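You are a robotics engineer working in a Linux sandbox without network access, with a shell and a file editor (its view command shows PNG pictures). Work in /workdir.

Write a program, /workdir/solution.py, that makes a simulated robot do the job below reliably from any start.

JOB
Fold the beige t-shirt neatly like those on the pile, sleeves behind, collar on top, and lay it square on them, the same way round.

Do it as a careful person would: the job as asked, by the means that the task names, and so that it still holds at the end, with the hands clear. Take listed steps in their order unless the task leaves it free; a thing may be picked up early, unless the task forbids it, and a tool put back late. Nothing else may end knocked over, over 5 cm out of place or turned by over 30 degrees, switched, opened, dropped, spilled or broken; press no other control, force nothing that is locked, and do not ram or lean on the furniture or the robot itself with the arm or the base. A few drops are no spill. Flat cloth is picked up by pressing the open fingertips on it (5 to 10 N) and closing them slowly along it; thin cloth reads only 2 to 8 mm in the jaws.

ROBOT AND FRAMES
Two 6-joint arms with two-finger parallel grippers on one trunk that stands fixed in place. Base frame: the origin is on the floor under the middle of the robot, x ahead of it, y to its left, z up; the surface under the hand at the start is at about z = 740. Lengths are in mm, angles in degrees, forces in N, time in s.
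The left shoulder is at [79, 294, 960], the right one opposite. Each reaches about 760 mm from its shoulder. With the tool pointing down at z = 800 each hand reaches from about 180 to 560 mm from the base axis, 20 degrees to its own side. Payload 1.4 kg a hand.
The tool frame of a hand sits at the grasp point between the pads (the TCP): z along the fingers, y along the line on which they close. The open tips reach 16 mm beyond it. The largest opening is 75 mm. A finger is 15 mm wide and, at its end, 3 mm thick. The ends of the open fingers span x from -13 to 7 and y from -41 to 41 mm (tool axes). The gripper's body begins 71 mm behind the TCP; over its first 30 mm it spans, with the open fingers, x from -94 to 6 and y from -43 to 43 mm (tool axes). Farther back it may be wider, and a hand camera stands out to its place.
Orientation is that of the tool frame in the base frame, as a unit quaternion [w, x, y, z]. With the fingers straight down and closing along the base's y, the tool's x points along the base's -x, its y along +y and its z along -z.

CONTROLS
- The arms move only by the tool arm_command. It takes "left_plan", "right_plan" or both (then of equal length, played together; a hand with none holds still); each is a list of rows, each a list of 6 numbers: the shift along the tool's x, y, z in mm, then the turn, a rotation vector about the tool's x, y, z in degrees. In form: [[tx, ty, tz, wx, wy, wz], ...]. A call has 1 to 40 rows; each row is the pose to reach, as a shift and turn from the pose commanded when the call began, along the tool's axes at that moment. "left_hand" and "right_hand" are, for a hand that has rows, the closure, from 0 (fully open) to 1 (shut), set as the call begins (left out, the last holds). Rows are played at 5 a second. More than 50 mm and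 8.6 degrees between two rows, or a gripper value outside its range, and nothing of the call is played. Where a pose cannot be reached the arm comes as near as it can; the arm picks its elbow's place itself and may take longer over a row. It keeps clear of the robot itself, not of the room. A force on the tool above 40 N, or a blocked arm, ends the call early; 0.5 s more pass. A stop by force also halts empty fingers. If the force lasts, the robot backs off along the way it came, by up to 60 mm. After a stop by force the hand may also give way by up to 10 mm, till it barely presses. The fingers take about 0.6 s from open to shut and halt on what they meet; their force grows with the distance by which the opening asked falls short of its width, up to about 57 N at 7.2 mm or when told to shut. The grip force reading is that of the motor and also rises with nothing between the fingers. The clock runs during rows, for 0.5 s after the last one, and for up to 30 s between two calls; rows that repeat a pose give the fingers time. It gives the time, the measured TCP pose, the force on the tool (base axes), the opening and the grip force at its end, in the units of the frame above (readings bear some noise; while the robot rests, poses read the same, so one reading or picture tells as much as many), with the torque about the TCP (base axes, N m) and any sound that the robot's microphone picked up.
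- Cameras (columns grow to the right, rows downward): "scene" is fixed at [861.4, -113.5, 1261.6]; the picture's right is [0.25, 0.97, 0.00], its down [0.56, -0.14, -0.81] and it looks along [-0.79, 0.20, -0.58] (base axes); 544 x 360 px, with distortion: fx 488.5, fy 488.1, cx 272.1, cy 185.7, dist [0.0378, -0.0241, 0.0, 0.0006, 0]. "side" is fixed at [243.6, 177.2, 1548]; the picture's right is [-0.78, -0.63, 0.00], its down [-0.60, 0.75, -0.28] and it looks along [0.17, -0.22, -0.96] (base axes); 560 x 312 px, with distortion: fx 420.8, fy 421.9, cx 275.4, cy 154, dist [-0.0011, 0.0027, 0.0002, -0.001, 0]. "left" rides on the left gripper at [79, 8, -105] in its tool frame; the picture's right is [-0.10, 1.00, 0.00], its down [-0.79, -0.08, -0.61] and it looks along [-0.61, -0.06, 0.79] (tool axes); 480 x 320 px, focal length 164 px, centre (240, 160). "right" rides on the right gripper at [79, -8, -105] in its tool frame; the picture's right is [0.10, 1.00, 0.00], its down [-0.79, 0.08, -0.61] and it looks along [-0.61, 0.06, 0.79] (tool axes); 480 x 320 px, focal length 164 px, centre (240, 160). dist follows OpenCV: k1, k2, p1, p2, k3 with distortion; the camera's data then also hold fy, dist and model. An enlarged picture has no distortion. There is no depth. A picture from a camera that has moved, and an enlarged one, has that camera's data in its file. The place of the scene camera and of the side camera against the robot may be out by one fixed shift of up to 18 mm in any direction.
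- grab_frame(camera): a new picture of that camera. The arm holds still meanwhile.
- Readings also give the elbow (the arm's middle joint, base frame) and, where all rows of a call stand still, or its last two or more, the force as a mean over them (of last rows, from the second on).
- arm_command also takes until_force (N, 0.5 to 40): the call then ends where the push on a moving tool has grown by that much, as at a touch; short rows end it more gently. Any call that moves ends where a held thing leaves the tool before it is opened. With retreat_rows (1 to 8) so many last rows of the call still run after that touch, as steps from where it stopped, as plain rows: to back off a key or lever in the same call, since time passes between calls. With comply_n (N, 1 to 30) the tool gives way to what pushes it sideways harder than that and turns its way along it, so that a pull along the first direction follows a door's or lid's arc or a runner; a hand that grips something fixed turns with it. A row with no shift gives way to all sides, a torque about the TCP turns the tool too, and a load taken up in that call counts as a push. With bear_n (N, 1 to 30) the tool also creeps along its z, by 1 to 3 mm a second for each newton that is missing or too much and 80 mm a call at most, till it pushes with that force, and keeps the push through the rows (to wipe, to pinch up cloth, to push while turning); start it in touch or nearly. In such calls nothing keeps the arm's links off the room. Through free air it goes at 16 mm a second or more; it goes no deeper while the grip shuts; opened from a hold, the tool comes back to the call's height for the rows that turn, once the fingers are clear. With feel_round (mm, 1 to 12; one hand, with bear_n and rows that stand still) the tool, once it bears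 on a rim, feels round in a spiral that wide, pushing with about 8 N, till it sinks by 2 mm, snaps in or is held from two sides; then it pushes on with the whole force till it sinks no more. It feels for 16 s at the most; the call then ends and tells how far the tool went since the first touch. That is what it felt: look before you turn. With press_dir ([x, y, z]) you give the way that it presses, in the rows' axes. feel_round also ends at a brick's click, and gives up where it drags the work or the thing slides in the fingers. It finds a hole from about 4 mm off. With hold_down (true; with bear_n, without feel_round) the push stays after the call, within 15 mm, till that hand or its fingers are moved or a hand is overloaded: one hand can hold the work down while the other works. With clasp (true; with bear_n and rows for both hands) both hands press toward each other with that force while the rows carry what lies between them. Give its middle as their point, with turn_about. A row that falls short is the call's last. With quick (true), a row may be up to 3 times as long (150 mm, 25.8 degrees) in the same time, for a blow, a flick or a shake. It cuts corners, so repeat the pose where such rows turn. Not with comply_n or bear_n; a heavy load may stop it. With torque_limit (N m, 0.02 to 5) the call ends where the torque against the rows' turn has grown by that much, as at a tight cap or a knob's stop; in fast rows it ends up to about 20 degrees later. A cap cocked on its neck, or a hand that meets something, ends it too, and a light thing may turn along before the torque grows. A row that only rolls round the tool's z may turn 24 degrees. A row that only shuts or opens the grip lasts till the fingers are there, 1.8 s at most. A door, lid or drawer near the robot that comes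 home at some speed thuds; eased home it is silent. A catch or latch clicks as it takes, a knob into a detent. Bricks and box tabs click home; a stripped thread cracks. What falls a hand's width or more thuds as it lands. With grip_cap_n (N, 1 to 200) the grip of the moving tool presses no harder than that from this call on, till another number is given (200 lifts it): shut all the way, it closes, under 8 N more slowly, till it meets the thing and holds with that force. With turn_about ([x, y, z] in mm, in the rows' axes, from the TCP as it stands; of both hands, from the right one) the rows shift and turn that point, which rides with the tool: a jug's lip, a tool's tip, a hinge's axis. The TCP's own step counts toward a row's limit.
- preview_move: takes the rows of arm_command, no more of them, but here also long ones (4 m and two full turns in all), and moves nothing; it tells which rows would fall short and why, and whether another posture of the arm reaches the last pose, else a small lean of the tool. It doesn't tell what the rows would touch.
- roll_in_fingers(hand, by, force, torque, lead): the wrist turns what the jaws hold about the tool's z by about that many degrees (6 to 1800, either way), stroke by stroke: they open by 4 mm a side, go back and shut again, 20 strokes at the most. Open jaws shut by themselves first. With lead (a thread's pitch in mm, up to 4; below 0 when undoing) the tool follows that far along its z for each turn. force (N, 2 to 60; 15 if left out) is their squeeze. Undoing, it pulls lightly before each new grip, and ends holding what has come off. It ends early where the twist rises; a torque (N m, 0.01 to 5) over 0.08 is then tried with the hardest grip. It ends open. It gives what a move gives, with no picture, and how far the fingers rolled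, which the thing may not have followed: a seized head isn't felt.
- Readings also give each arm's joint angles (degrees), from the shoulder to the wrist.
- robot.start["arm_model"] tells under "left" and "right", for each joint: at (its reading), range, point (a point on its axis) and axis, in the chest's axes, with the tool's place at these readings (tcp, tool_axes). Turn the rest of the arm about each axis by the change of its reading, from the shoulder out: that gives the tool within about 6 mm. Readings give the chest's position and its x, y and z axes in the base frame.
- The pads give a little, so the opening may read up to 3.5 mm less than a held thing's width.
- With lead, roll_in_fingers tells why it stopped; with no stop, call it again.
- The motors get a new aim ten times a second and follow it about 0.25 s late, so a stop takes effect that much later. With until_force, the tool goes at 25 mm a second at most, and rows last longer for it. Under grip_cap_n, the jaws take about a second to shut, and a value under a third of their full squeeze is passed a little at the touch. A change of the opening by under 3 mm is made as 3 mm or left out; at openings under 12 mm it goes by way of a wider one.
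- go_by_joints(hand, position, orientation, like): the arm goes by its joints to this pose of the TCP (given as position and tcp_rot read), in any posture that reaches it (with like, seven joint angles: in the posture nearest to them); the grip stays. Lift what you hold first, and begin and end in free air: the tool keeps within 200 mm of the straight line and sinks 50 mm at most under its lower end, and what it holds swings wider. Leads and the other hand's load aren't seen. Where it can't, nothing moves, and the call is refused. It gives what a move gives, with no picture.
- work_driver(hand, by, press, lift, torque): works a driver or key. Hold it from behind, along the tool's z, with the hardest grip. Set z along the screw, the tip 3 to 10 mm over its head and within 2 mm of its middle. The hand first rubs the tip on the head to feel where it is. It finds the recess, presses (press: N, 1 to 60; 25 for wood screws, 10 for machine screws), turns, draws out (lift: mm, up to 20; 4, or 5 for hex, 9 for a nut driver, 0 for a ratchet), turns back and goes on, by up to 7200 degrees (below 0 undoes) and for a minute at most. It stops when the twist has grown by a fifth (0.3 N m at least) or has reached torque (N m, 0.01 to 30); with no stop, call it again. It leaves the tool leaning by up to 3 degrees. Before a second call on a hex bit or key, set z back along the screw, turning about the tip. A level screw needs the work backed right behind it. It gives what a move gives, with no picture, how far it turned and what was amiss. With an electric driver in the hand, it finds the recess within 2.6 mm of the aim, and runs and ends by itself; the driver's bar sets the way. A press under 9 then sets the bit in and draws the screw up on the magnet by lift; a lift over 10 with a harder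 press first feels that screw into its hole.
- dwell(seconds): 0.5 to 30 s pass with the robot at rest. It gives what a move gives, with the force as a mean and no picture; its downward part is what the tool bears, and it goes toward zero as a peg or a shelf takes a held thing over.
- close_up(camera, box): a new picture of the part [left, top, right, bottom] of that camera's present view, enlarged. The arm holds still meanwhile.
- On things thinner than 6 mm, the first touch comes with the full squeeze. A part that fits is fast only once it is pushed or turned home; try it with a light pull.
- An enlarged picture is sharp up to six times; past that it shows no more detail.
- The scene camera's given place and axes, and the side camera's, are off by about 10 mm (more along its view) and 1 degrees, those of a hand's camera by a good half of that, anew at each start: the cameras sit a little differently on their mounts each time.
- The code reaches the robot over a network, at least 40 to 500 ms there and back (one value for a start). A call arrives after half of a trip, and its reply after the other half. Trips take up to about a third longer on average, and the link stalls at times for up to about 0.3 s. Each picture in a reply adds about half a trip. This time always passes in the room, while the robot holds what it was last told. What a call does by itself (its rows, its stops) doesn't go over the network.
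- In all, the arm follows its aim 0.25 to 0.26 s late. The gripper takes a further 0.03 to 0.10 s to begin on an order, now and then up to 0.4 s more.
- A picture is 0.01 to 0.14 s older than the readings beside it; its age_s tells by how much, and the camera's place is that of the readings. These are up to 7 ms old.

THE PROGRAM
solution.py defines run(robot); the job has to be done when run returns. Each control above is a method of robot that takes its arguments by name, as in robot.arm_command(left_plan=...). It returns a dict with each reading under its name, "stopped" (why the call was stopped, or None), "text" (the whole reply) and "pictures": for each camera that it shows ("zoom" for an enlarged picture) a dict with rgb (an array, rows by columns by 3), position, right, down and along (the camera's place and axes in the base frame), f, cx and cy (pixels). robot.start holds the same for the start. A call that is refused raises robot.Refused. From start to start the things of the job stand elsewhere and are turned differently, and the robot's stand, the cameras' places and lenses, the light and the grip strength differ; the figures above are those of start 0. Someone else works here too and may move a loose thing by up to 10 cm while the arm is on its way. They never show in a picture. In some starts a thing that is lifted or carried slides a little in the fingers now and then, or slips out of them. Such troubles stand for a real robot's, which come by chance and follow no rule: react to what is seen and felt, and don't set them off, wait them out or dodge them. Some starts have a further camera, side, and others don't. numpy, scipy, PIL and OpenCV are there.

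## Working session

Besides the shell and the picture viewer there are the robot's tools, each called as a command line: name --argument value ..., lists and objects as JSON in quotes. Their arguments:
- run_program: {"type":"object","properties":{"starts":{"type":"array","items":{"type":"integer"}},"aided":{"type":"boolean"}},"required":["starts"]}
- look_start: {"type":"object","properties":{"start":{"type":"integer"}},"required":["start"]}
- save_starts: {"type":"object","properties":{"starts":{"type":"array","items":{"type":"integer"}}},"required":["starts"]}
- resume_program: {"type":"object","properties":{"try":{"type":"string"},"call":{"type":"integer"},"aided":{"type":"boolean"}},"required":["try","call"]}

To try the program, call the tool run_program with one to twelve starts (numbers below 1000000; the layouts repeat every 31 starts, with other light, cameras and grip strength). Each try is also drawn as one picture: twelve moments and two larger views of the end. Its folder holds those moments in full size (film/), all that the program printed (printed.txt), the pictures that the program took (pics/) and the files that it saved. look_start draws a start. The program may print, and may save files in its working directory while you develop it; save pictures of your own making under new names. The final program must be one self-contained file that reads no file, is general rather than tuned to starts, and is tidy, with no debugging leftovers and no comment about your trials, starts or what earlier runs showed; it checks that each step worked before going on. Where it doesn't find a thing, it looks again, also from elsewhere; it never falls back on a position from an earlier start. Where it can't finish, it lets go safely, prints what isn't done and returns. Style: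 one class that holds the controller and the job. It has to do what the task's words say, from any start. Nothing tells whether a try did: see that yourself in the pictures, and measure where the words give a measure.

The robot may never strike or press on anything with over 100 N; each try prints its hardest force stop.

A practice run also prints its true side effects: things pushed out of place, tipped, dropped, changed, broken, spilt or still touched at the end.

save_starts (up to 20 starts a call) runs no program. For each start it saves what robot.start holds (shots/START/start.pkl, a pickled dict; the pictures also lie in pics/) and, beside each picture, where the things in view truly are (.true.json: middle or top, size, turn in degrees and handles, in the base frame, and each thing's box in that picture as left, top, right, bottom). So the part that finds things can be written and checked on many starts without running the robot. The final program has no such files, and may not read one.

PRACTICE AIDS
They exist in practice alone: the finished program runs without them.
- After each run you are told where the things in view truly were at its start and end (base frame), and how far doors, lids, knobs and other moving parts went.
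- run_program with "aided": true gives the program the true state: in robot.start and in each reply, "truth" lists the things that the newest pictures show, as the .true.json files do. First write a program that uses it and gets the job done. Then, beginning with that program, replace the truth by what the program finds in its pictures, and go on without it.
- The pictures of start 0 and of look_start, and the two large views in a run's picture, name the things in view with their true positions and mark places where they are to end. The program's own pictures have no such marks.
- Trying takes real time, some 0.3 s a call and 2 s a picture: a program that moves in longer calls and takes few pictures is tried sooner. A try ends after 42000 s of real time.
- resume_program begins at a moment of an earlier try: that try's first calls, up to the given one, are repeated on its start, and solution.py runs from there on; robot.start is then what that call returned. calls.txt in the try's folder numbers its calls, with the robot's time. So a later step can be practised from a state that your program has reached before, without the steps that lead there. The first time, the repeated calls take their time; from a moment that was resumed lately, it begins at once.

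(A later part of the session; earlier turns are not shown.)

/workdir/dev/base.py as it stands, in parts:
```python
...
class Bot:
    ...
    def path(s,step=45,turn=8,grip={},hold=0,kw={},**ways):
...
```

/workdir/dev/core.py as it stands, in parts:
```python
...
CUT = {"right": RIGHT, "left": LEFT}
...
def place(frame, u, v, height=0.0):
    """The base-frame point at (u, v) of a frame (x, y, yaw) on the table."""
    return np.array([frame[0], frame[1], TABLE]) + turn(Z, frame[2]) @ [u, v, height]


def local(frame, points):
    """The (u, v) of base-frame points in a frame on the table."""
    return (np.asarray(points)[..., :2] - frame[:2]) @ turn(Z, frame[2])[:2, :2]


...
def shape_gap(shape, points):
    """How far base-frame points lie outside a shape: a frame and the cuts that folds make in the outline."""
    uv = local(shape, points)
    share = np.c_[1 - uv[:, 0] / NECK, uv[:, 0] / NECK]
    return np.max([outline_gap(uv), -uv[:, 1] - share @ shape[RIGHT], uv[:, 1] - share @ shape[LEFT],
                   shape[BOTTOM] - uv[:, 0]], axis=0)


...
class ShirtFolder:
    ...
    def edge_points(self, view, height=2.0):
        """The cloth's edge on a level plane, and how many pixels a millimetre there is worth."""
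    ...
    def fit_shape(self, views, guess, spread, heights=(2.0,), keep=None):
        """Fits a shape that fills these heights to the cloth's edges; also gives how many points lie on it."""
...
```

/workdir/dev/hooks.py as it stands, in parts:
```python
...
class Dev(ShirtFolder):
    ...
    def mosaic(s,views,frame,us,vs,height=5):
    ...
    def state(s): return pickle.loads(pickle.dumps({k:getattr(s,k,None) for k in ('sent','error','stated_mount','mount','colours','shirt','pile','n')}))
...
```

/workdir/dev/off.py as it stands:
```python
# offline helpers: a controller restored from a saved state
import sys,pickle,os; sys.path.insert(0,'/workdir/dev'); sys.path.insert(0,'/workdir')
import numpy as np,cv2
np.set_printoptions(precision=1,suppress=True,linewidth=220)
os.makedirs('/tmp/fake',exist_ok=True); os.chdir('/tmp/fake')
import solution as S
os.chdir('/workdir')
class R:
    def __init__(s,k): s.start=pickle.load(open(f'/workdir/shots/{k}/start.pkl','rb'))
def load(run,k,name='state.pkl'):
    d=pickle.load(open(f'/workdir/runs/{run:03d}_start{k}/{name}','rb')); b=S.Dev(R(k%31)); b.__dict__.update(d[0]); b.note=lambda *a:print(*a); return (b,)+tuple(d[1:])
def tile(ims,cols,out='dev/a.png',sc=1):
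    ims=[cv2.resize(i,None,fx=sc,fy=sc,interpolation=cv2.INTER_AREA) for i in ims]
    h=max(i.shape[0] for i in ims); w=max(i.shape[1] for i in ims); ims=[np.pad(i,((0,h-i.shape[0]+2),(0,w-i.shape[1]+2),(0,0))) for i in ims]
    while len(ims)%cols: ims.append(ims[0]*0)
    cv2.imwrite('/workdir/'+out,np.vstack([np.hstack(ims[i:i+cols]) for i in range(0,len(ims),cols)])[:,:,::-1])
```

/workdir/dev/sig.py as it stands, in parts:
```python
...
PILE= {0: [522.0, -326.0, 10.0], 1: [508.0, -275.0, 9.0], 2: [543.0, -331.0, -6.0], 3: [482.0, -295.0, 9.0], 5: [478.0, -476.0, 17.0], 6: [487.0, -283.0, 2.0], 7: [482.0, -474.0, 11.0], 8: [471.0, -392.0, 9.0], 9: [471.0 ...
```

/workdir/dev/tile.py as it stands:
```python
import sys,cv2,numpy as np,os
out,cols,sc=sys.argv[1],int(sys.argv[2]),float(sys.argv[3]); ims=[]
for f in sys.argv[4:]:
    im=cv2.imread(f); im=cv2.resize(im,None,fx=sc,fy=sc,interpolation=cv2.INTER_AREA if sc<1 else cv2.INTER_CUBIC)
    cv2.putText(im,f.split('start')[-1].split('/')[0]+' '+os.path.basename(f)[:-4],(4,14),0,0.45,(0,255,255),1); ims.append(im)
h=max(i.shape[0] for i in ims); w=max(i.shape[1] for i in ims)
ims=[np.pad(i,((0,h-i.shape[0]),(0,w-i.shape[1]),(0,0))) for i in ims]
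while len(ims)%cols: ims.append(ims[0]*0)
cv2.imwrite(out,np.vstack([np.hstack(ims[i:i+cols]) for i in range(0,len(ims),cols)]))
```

```bash
cd /workdir; ls runs | tr '\n' ' '; ls runs/014_start0 runs/012_start6; cat runs/014_start0/log.txt; cat shots/0/pics/000_scene.true.json | head -c 2500
```

```text
002_start1 004_start0 005_start0 005_start12 005_start24 006_start0 006_start12 006_start24 006_start4 006_start8 006_start9 007_start0 007_start12 007_start24 007_start4 007_start8 007_start9 008_start12 008_start16 008_start4 008_start9 009_start0 009_start12 009_start25 009_start5 009_start6 009_start9 010_start6 011_start0 011_start1 011_start15 011_start16 011_start22 011_start23 011_start25 011_start27 011_start3 011_start5 011_start6 011_start9 012_start0 012_start27 012_start3 012_start5 012_start6 012_start9 013_start6 014_start0 014_start1 014_start15 014_start16 014_start22 014_start23 014_start25 014_start27 014_start3 014_start5 014_start6 014_start9 runs/012_start6:
calls.txt
d01_cornerpressed_right.png
d02_cornershut_right.png
d03_corner_scene.png
d04_cuffpressed_right.png
d05_cuffshut_right.png
d06_swung_scene.png
d07_top_right.png
d08_cornerpressed_left.png
d09_cornershut_left.png
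d10_corner_scene.png
d11_cuffpressed_left.png
d12_cuffshut_left.png
d13_swung_scene.png
d14_top_left.png
d15_hempressed_right.png
d16_hemshut_right.png
d17_lifted_scene.png
d18_lifted.png
d19_laid_scene.png
d20_laid_right.png
d21_top_packet.png
d22_foldpressed_right.png
d23_foldshut_right.png
d24_hang_scene.png
d25_hang_right.png
d26_spun_scene.png
d27_spun_right.png
d28_over_side.png
d29_over_right.png
d30_put_side.png
d31_put_right.png
d32_final.png
film
film.png
log.txt
pics
printed.txt
solution.py
state.pkl

runs/014_start0:
calls.txt
d01_cuff.png
d02_top_right.png
d03_cuff.png
d04_top_left.png
film
film.png
log.txt
pics
printed.txt
solution.py
state.pkl
[11 t=17] pile [ 181.5 -371.7    9.6   93.3   92.5   93.4   92.3  229.4] 477
[12 t=20] MARK start
[14 t=22] corner [1.1 1.3] 2
[14 t=22] inset 16
[16 t=25] pressed corner {'right': (array([1. , 0. , 4.7]), [0.1, -0.4, 10.7])}
[17 t=26] shut {'right': (array([-0.2,  3.8,  4.2]), 2.9, [0.6, 1.1, 9.5])}
[18 t=29] swung [ 21.3 -49.2] 19 2.9
[22 t=35] corner [-38.2  19. ] 2
[24 t=38] pressed cuff {'right': (array([-2.1, -1.7,  4.4]), [3.3, -0.6, 9.2])}
[25 t=40] shut {'right': (array([-3. ,  1.9,  4.2]), 1.8, [-4.3, -2.3, 9.1])}
[26 t=44] swung [337.8  18.5] 21 1.8
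[35 t=61] survey right [ 260.   -18.1   13.3   85.5   83.4  400.   400.  -100. ] 308
[35 t=61] TRUTH right hemR,hemL,cuffL,cuffR [[27, -11], [1, 165], [347, 264], [352, 40]] neck [434, 12] top 23.0
[35 t=61] MARK right
[37 t=63] corner [-6.7 -1.3] 2
[37 t=63] inset 16
[39 t=66] pressed corner {'left': (array([2.1, 0.1, 0.1]), [0.7, -1.2, 5.3])}
[40 t=72] shut {'left': (array([ 1.8, -2.4,  0.4]), 2.5, [0.7, 0.0, 6.5])}
[41 t=75] swung [21.4 48.6] 17 2.5
[45 t=80] corner [-44.  -8.] 1
[47 t=82] pressed cuff {'left': (array([-0.1,  1.1,  0.2]), [6.5, 1.4, 8.6])}
[48 t=84] shut {'left': (array([-0.6, -1.5, -0.1]), 2.2, [-0.6, 0.9, 6.9])}
[49 t=88] swung [336.7 -22.3] 17 2.2
[58 t=104] survey left [ 256.7  -15.3   13.4   83.8   83.8   84.9  106.8 -100. ] 489
[58 t=104] TRUTH left hemR,hemL,cuffL,cuffR [[20, -8], [20, 44], [342, -31], [346, 33]] neck [430, 19] top 35.0
[58 t=104] MARK left
{"time_s": 0.0, "things": [{"name": "beige t-shirt", "centre": [494.0, 53.0, 742.0], "corners": [[315.0, -168.0, 742.0], [671.0, -160.0, 743.0], [538.0, 327.0, 743.0], [227.0, 153.0, 742.0]], "top_z": 748.0, "own_corners": [[315.0, -168.0, 742.0], [227.0, 153.0, 742.0], [538.0, 327.0, 743.0], [671.0, -160.0, 743.0]], "lies_open": 1.0, "neck": [690.0, 107.0, 742.0], "box": [147, 206, 539, 373]}, {"name": "side handle", "centre": [444.0, 470.0, 762.0], "size": [16.0, 70.0, 31.0], "yaw": -75.0, "tilt": 0, "foot_top_z": [747.0, 778.0]}, {"name": "water pan", "centre": [230.0, 458.0, 772.0], "size": [147.0, 147.0, 64.0], "yaw": -75.0, "tilt": 0, "foot_top_z": [740.0, 804.0], "box": [448, 150, 536, 202]}, {"name": "lid knob", "centre": [343.0, 499.0, 757.0], "size": [30.0, 30.0, 34.0], "yaw": -75.0, "tilt": 0, "foot_top_z": [740.0, 774.0], "box": [542, 198, 556, 222]}, {"name": "handle rest", "centre":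 [438.0, 494.0, 750.0], "size": [90.0, 80.0, 20.0], "yaw": -75.0, "tilt": 0, "foot_top_z": [740.0, 760.0], "box": [546, 243, 556, 257]}, {"name": "side handle", "centre": [431.0, 518.0, 762.0], "size": [16.0, 70.0, 31.0], "yaw": -75.0, "tilt": 0, "foot_top_z": [747.0, 778.0]}, {"name": "folded beige t-shirt", "centre": [522.0, -326.0, 771.0], "size": [189.0, 229.0, 21.0], "yaw": -80.0, "tilt": 0, "foot_top_z": [761.0, 782.0], "box": [-12, 319, 81, 373]}, {"name": "folded beige t-shirt", "centre": [523.0, -318.0, 750.0], "size": [189.0, 229.0, 21.0], "yaw": -83.0, "tilt": 0, "foot_top_z": [738.0, 762.0], "box": [72, 330, 91, 372]}]}
```

View /workdir/start0/pics/000_scene.png

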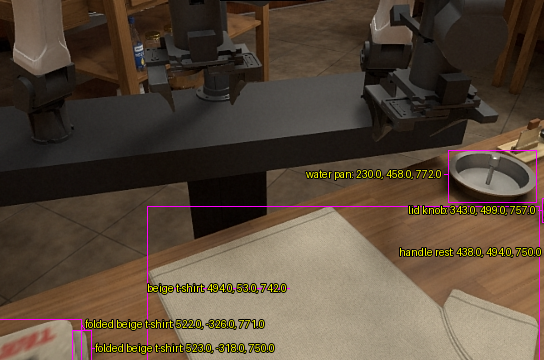

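View /workdir/start0/pics/000_side.png

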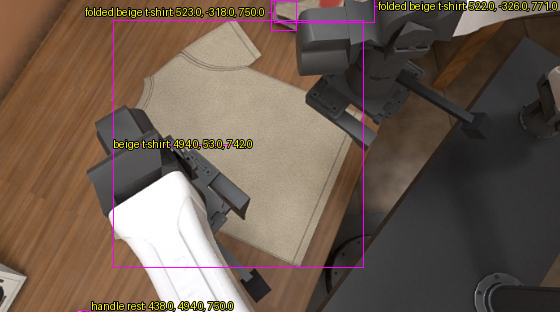

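```bash
cd /workdir; python3 dev/tile.py dev/a.png 5 0.8 runs/014_start0/d04_top_left.png runs/014_start9/d04_top_left.png runs/014_start25/d04_top_left.png runs/012_start6/d21_top_packet.png runs/012_start6/d32_final.png; cat runs/012_start6/log.txt; cat dev/sig.py | cut -c1-1500
```

```text
[11 t=22] pile [ 148.3 -270.4    0.9   93.5   92.3   93.6   92.   230.8] 398
[11 t=22] MARK start
[13 t=27] pressed corner {'right': (array([-0.5, -0.7,  0. ]), [-0.1, -3.0, 7.1])}
[15 t=34] shut {'right': (array([-1.7,  2.8, -0.1]), 4.6, [-0.9, -1.7, 7.9])}
[17 t=38] swung {'right': (array([ 13.3, -40.3]), 18, 4.4)}
[23 t=46] near fit [-31.6   8.8] 44
[24 t=49] pressed cuff {'right': (array([ 1. , -3.7,  1.6]), [-2.6, -1.9, 10.0])}
[26 t=51] shut {'right': (array([ 2.1, -0.3,  2.4]), 2.1, [-1.4, -1.5, 8.0])}
[28 t=56] swung {'right': (array([341.9,  21.9]), 18, 1.9)}
[35 t=67] survey right [ 219.2   77.1   14.8   77.    66.9  400.   400.  -100. ] 390
[35 t=67] TRUTH right hemR,hemL,cuffL,cuffR [[32, -3], [12, 174], [361, 262], [339, 73]] neck [441, 8] top 28.0
[36 t=72] MARK right
[38 t=76]    .. None ["left hand out of reach, approached as far as the arm can: row 3 (row 3: the arm would meet the robot's body; short by 12.0 mm and 0.0 degrees)"]
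[38 t=76] pressed corner {'left': (array([-1.3,  0.1, 13.8]), [0.4, 1.5, 2.2])}
[40 t=78] shut {'left': (array([-2.8,  0.3, 13.2]), 0.0, [-0.3, 1.6, 1.9])}
[42 t=80]    .. None ["left hand out of reach, approached as far as the arm can: row 1 (row 1: the arm would meet the robot's body; short by 15.0 mm and 0.0 degrees)"]
[42 t=80] swung {'left': (array([ 11.4, 151. ]), 13, 0.0)}
[48 t=88] near fit [ 4.5 16. ] 160
[49 t=90] pressed cuff {'left': (array([-5.2, -1.5,  3.2]), [-4.3, -0.3, 7.7])}
[51 t=93] shut {'left': (array([-3.4, -3.4,  3.6]), 2.5, [-1.1, -1.0, 7.3])}
[53 t=98] swung {'left': (array([340.2, -25.1]), 17, 2.3)}
[60 t=108] survey left [ 229.5   74.8   17.6   77.    66.9  120.5   91.6 -100. ] 437
[60 t=108] TRUTH left hemR,hemL,cuffL,cuffR [[24, 0], [8, 93], [325, -41], [332, 46]] neck [437, 8] top 26.0
[61 t=112] MARK left
[64 t=119] pressed hem {'right': (array([-1.6, -4.6,  2.1]), [-0.9, -1.9, 7.7])}
[66 t=122] shut {'right': (array([ 1.5, -1.7,  2.2]), 3.4, [0.2, -1.1, 7.8])}
[68 t=126] lifted {'right': 3.2}
[70 t=126] dragged [-168.5   21.5] [  16.1   77.    66.9  120.5   91.4 -100. ] 87 guess [-156.   -0.]
[70 t=126] TRUTH lifted hemR,hemL,cuffL,cuffR [[176, -10], [134, 16], [333, -44], [341, 43]] neck [446, 6] top 243.0
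[71 t=131] laid {'right': (array([396.5,  -0.8]), 31, 3.2, array([ 0. ,  0.5, -0.9]))}
[81 t=143] survey packet [ 67.1  41.3  16.1  80.3  75.2 122.2  89.2 229.1] 280
[81 t=143] TRUTH packet hemR,hemL,cuffL,cuffR [[435, -30], [367, 6], [330, -41], [337, 47]] neck [442, 11] top 56.0
[81 t=143] MARK packet
[83 t=148] pressed fold {'right': (array([-3. , -2.3, -0.1]), [0.3, 1.7, 9.5])}
[85 t=150] shut {'right': (array([-1.5, -2.3, -0.8]), 4.2, [-0.6, -1.0, 6.2])}
[87 t=154] hanging 4.2
[89 t=154] TRUTH hang hemR,hemL,cuffL,cuffR [[320, -12], [312, 109], [299, 0], [296, 67]] neck [320, 44] top 287.0
[96 t=172] put [250.   -0.2] 64.79045118392912 4.0 [ 0.8  0.  -0.6]
[105 t=184] TRUTH final hemR,hemL,cuffL,cuffR [[416, 56], [359, -24], [325, 44], [360, -53]] neck [426, -4] top 86.0
[106 t=187] MARK end
SIG= {(342.9, 195.5, 953.2): 0, (301.0, 252.4, 1006.8): 1, (353.0, 177.9, 952.9): 2, (344.6, 254.4, 988.1): 3, (316.4, 116.3, 953.1): 4, (267.3, 53.7, 953.3): 5, (297.7, 260.2, 991.2): 6, (255.0, 99.2, 1010.5): 7, (310.9, 118.5, 953.4): 8, (344.8, 196.3, 952.8): 9, (294.0, 156.9, 1023.6): 10, (296.8, 152.3, 1007.6): 11, (349.7, 183.6, 953.8): 12, (266.2, 74.0, 1012.4): 13, (344.2, 200.4, 978.6): 14, (293.7, 165.6, 1017.5): 15, (285.8, 177.0, 997.2): 16, (321.2, 229.1, 1019.6): 17, (326.3, 68.8, 954.2): 18, (342.4, 197.6, 974.9): 19, (338.5, 205.6, 952.3): 20, (353.9, 184.1, 952.5): 21, (257.8, 91.4, 995.2): 22, (270.8, 53.2, 952.9): 23, (358.6, 168.8, 953.5): 24, (324.3, 226.8, 997.0): 25, (312.2, 123.3, 953.6): 26, (355.9, 174.3, 953.4): 27, (300.3, 150.4, 1022.5): 28, (335.2, 214.1, 952.4): 29, (267.3, 50.2, 953.1): 30}
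def which(robot): return SIG.get(tuple(robot.start['left_position']))
PILE= {0: [522.0, -326.0, 10.0], 1: [508.0, -275.0, 9.0], 2: [543.0, -331.0, -6.0], 3: [482.0, -295.0, 9.0], 5: [478.0, -476.0, 17.0], 6: [487.0, -283.0, 2.0], 7: [482.0, -474.0, 11.0], 8: [471.0, -392.0, 9.0], 9: [471.0, -390.0, 4.0], 10: [463.0, -370.0, 7.0], 11: [499.0, -330.0, 19.0], 12: [506.0, -359.0, 19.0], 13: [498.0, -443.0, 24.0], 14: [467.0, -370.0, 16.0], 15: [519.0, -383.0, 28.0], 16: [551.0, -345.0, 5.0], 17: [489.0, -321.0, 26.0], 18: [487.0, -465.0, 5.0], 19: [546.0, -358.0, 18.0], 20: [496.0, -330.0, 8.0], 21: [481.0, -375.0, 3.0], 22: [473.0, -506.0, -2.0], 23: [551.0, -476.0, -10.0], 24: [509.0, -355.0, 9.0], 25: [551.0, -290.0, 20.0], 26: [473.0, -386.0, 11.0], 27: [576.0, -368.0, 3.0], 28: [524.0, -404.0, 7.0], 29: [502.0, -347.0, 18.0], 30: [502.0, -456.0, 29.0], 4: [515, -498, -4]}
```

View /workdir/dev/a.png

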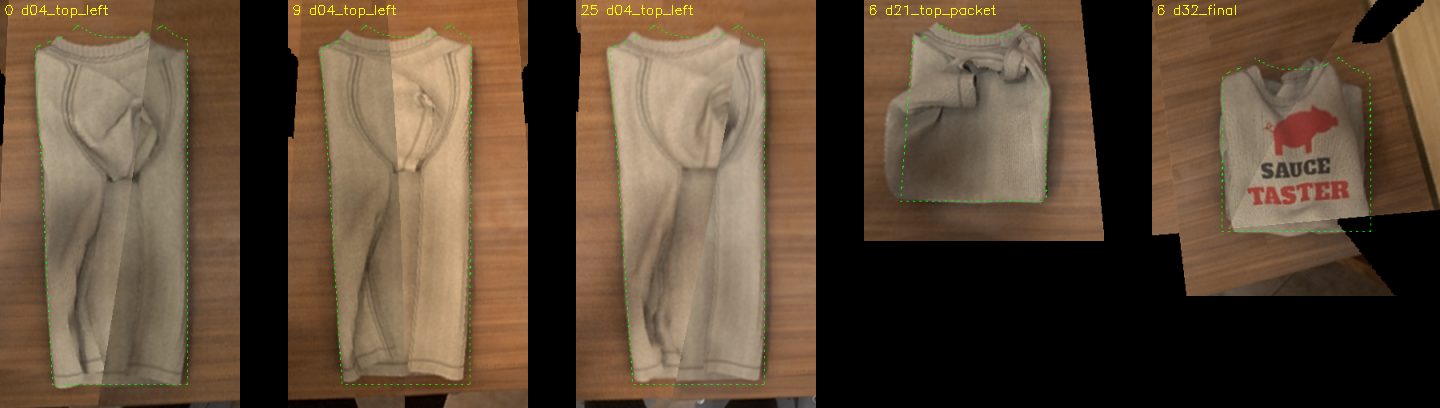

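```bash
cd /workdir; r=runs/012_start6; python3 dev/tile.py dev/a.png 3 0.9 $r/d22* $r/d23* $r/d24* $r/d25* $r/d26* $r/d28* $r/d29* $r/d30* $r/d31*
```

```text
(no output)
```

View /workdir/dev/a.png

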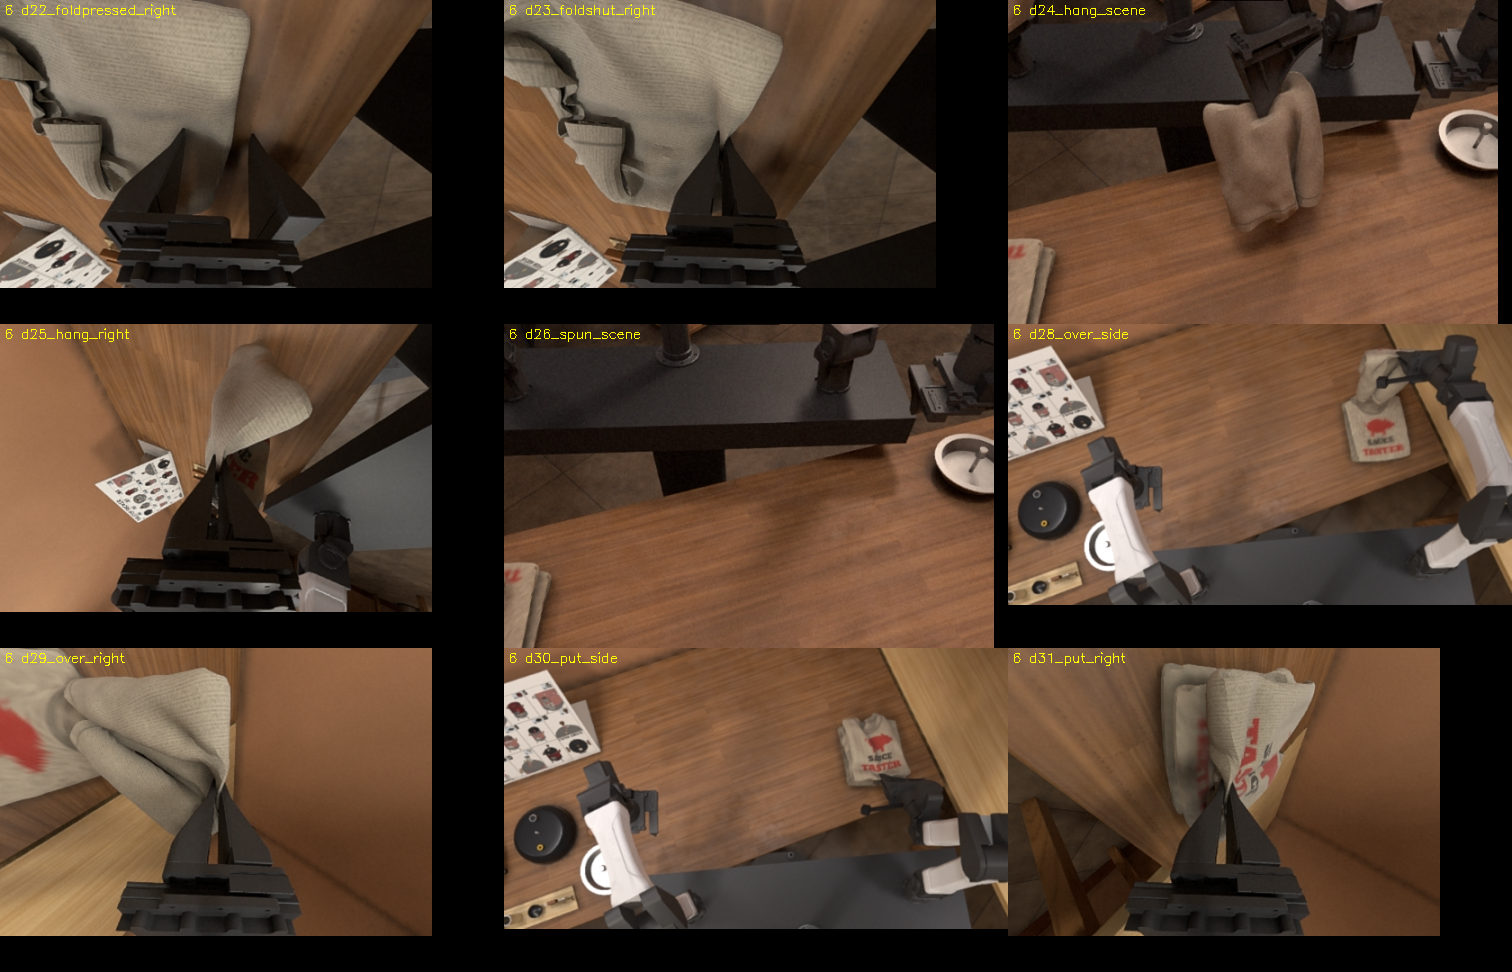

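```bash
cd /workdir; cat > dev/t.py <<'E'
from off import *
ims=[]
for k in (0,9,25,27,3,22,5,15):
    M,V=pickle.load(open(f'runs/014_start{k}/state.pkl','rb'))
    b=S.Dev(R(k)); b.note=lambda *a:None
    for tag,prev in (('right','start'),('left','right')):
        if tag not in M: continue
        b.__dict__.update(M[prev]); g=(last if tag=='left' else b.shirt).copy(); g[S.CUT[tag]]=90
        best=None
        for du in (0,-18):
          for dv in (-16,0,16):
            s=g.copy(); s[:2]=S.place(g,du,dv)[:2]
            sp=np.r_[12,12,2.5,15*(g[3:7]<200),0]
            # pivot at the neck
            f,c=b.fit_shape(V[tag],s,sp,(3,12),keep=lambda u,v:(u>40)&((np.abs(v)<135)))
            P=np.concatenate([b.edge_points(v,6)[0] for v in V[tag]]); uv=S.local(f,P); c2=((np.abs(S.shape_gap(f,P))<2.5)&(uv[:,0]>410)).sum()
            if best is None or c2>best[0]: best=c2,c,f
        last=best[2]; print(k,tag,best)
        ims.append(b.mosaic(V[tag],last,np.arange(480,-40,-1),np.arange(130,-130,-1),6))
tile(ims,8,sc=.75)
E
python3 dev/t.py
python3 - <<'E'
import json,glob,numpy as np,sys
sys.path.insert(0,'/workdir/dev')
from sig import PILE
for k in range(31):
    T={}
    for f in glob.glob(f'/workdir/shots/{k}/pics/*.true.json'):
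        for t in json.load(open(f))['things']: T[t['name'],tuple(t['centre'])]=t
    px,py,a=PILE[k]; a=np.radians(a); M=np.array([[np.cos(a),np.sin(a)],[-np.sin(a),np.cos(a)]])
    print(k,[(n,(M@(np.array(c[:2])-[px,py])).round().tolist(),t.get('size')) for (n,c),t in T.items() if 't-shirt' not in n and np.hypot(c[0]-px,c[1]-py)<480])
E
```

```text
0 right (43, 255, array([ 246.3,  -12.7,   14.5,   95.6,   99.6,  400. ,  400. , -100. ]))
0 left (32, 459, array([ 240.9,  -18. ,   16.2,   85.1,  106.4,   83. ,   83.8, -100. ]))
9 right (30, 281, array([ 201.5,  -46.1,   14.1,   83.5,   99.9,  400. ,  400. , -100. ]))
9 left (51, 460, array([ 191.8,  -50.4,   15.4,   80. ,  103.7,   78.4,   85.3, -100. ]))
25 right (28, 366, array([ 280.3,   17.6,   14.9,   92.2,  101.4,  400. ,  400. , -100. ]))
25 left (42, 460, array([ 270.2,   16.4,   16.5,   89.7,  111.3,   75.6,   81.9, -100. ]))
27 right (50, 357, array([ 240.1,  -25. ,   16. ,   67.7,   92.2,  400. ,  400. , -100. ]))
27 left (16, 375, array([ 234.3,  -19.2,   17.2,   69.3,   97.7,   79.6,   83.2, -100. ]))
3 right (17, 312, array([ 210.1,   23.3,   13.6,   59.5,   90. ,  400. ,  400. , -100. ]))
3 left (48, 448, array([ 205.3,   13.3,   16.9,   68. ,   91. ,   85.4,   83.5, -100. ]))
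22 right (31, 289, array([ 203.2, -124.3,   14.5,   81.1,   90.7,  400. ,  400. , -100. ]))
22 left (34, 290, array([ 196.1, -125.7,   15.4,   79.6,   96.2,   71.6,   86.9, -100. ]))
5 right (16, 245, array([ 231.7, -131.9,   16. ,  103.6,   72.2,  400. ,  400. , -100. ]))
5 left (15, 372, array([ 229.3, -123.2,   16.9,  113.5,   70.7,   92.5,   62.6, -100. ]))
15 right (32, 280, array([ 221.8,  -48. ,   14.6,   90.9,   70. ,  400. ,  400. , -100. ]))
15 left (26, 388, array([ 219.6,  -42.6,   15.9,   97.4,   69.2,   79.6,   66.5, -100. ]))
0 []
1 []
2 []
3 []
4 []
5 []
6 []
7 []
8 []
9 []
10 []
11 []
12 []
13 []
14 []
15 []
16 []
17 []
18 []
19 []
20 []
21 []
22 []
23 []
24 []
25 []
26 []
27 []
28 []
29 []
30 []
```

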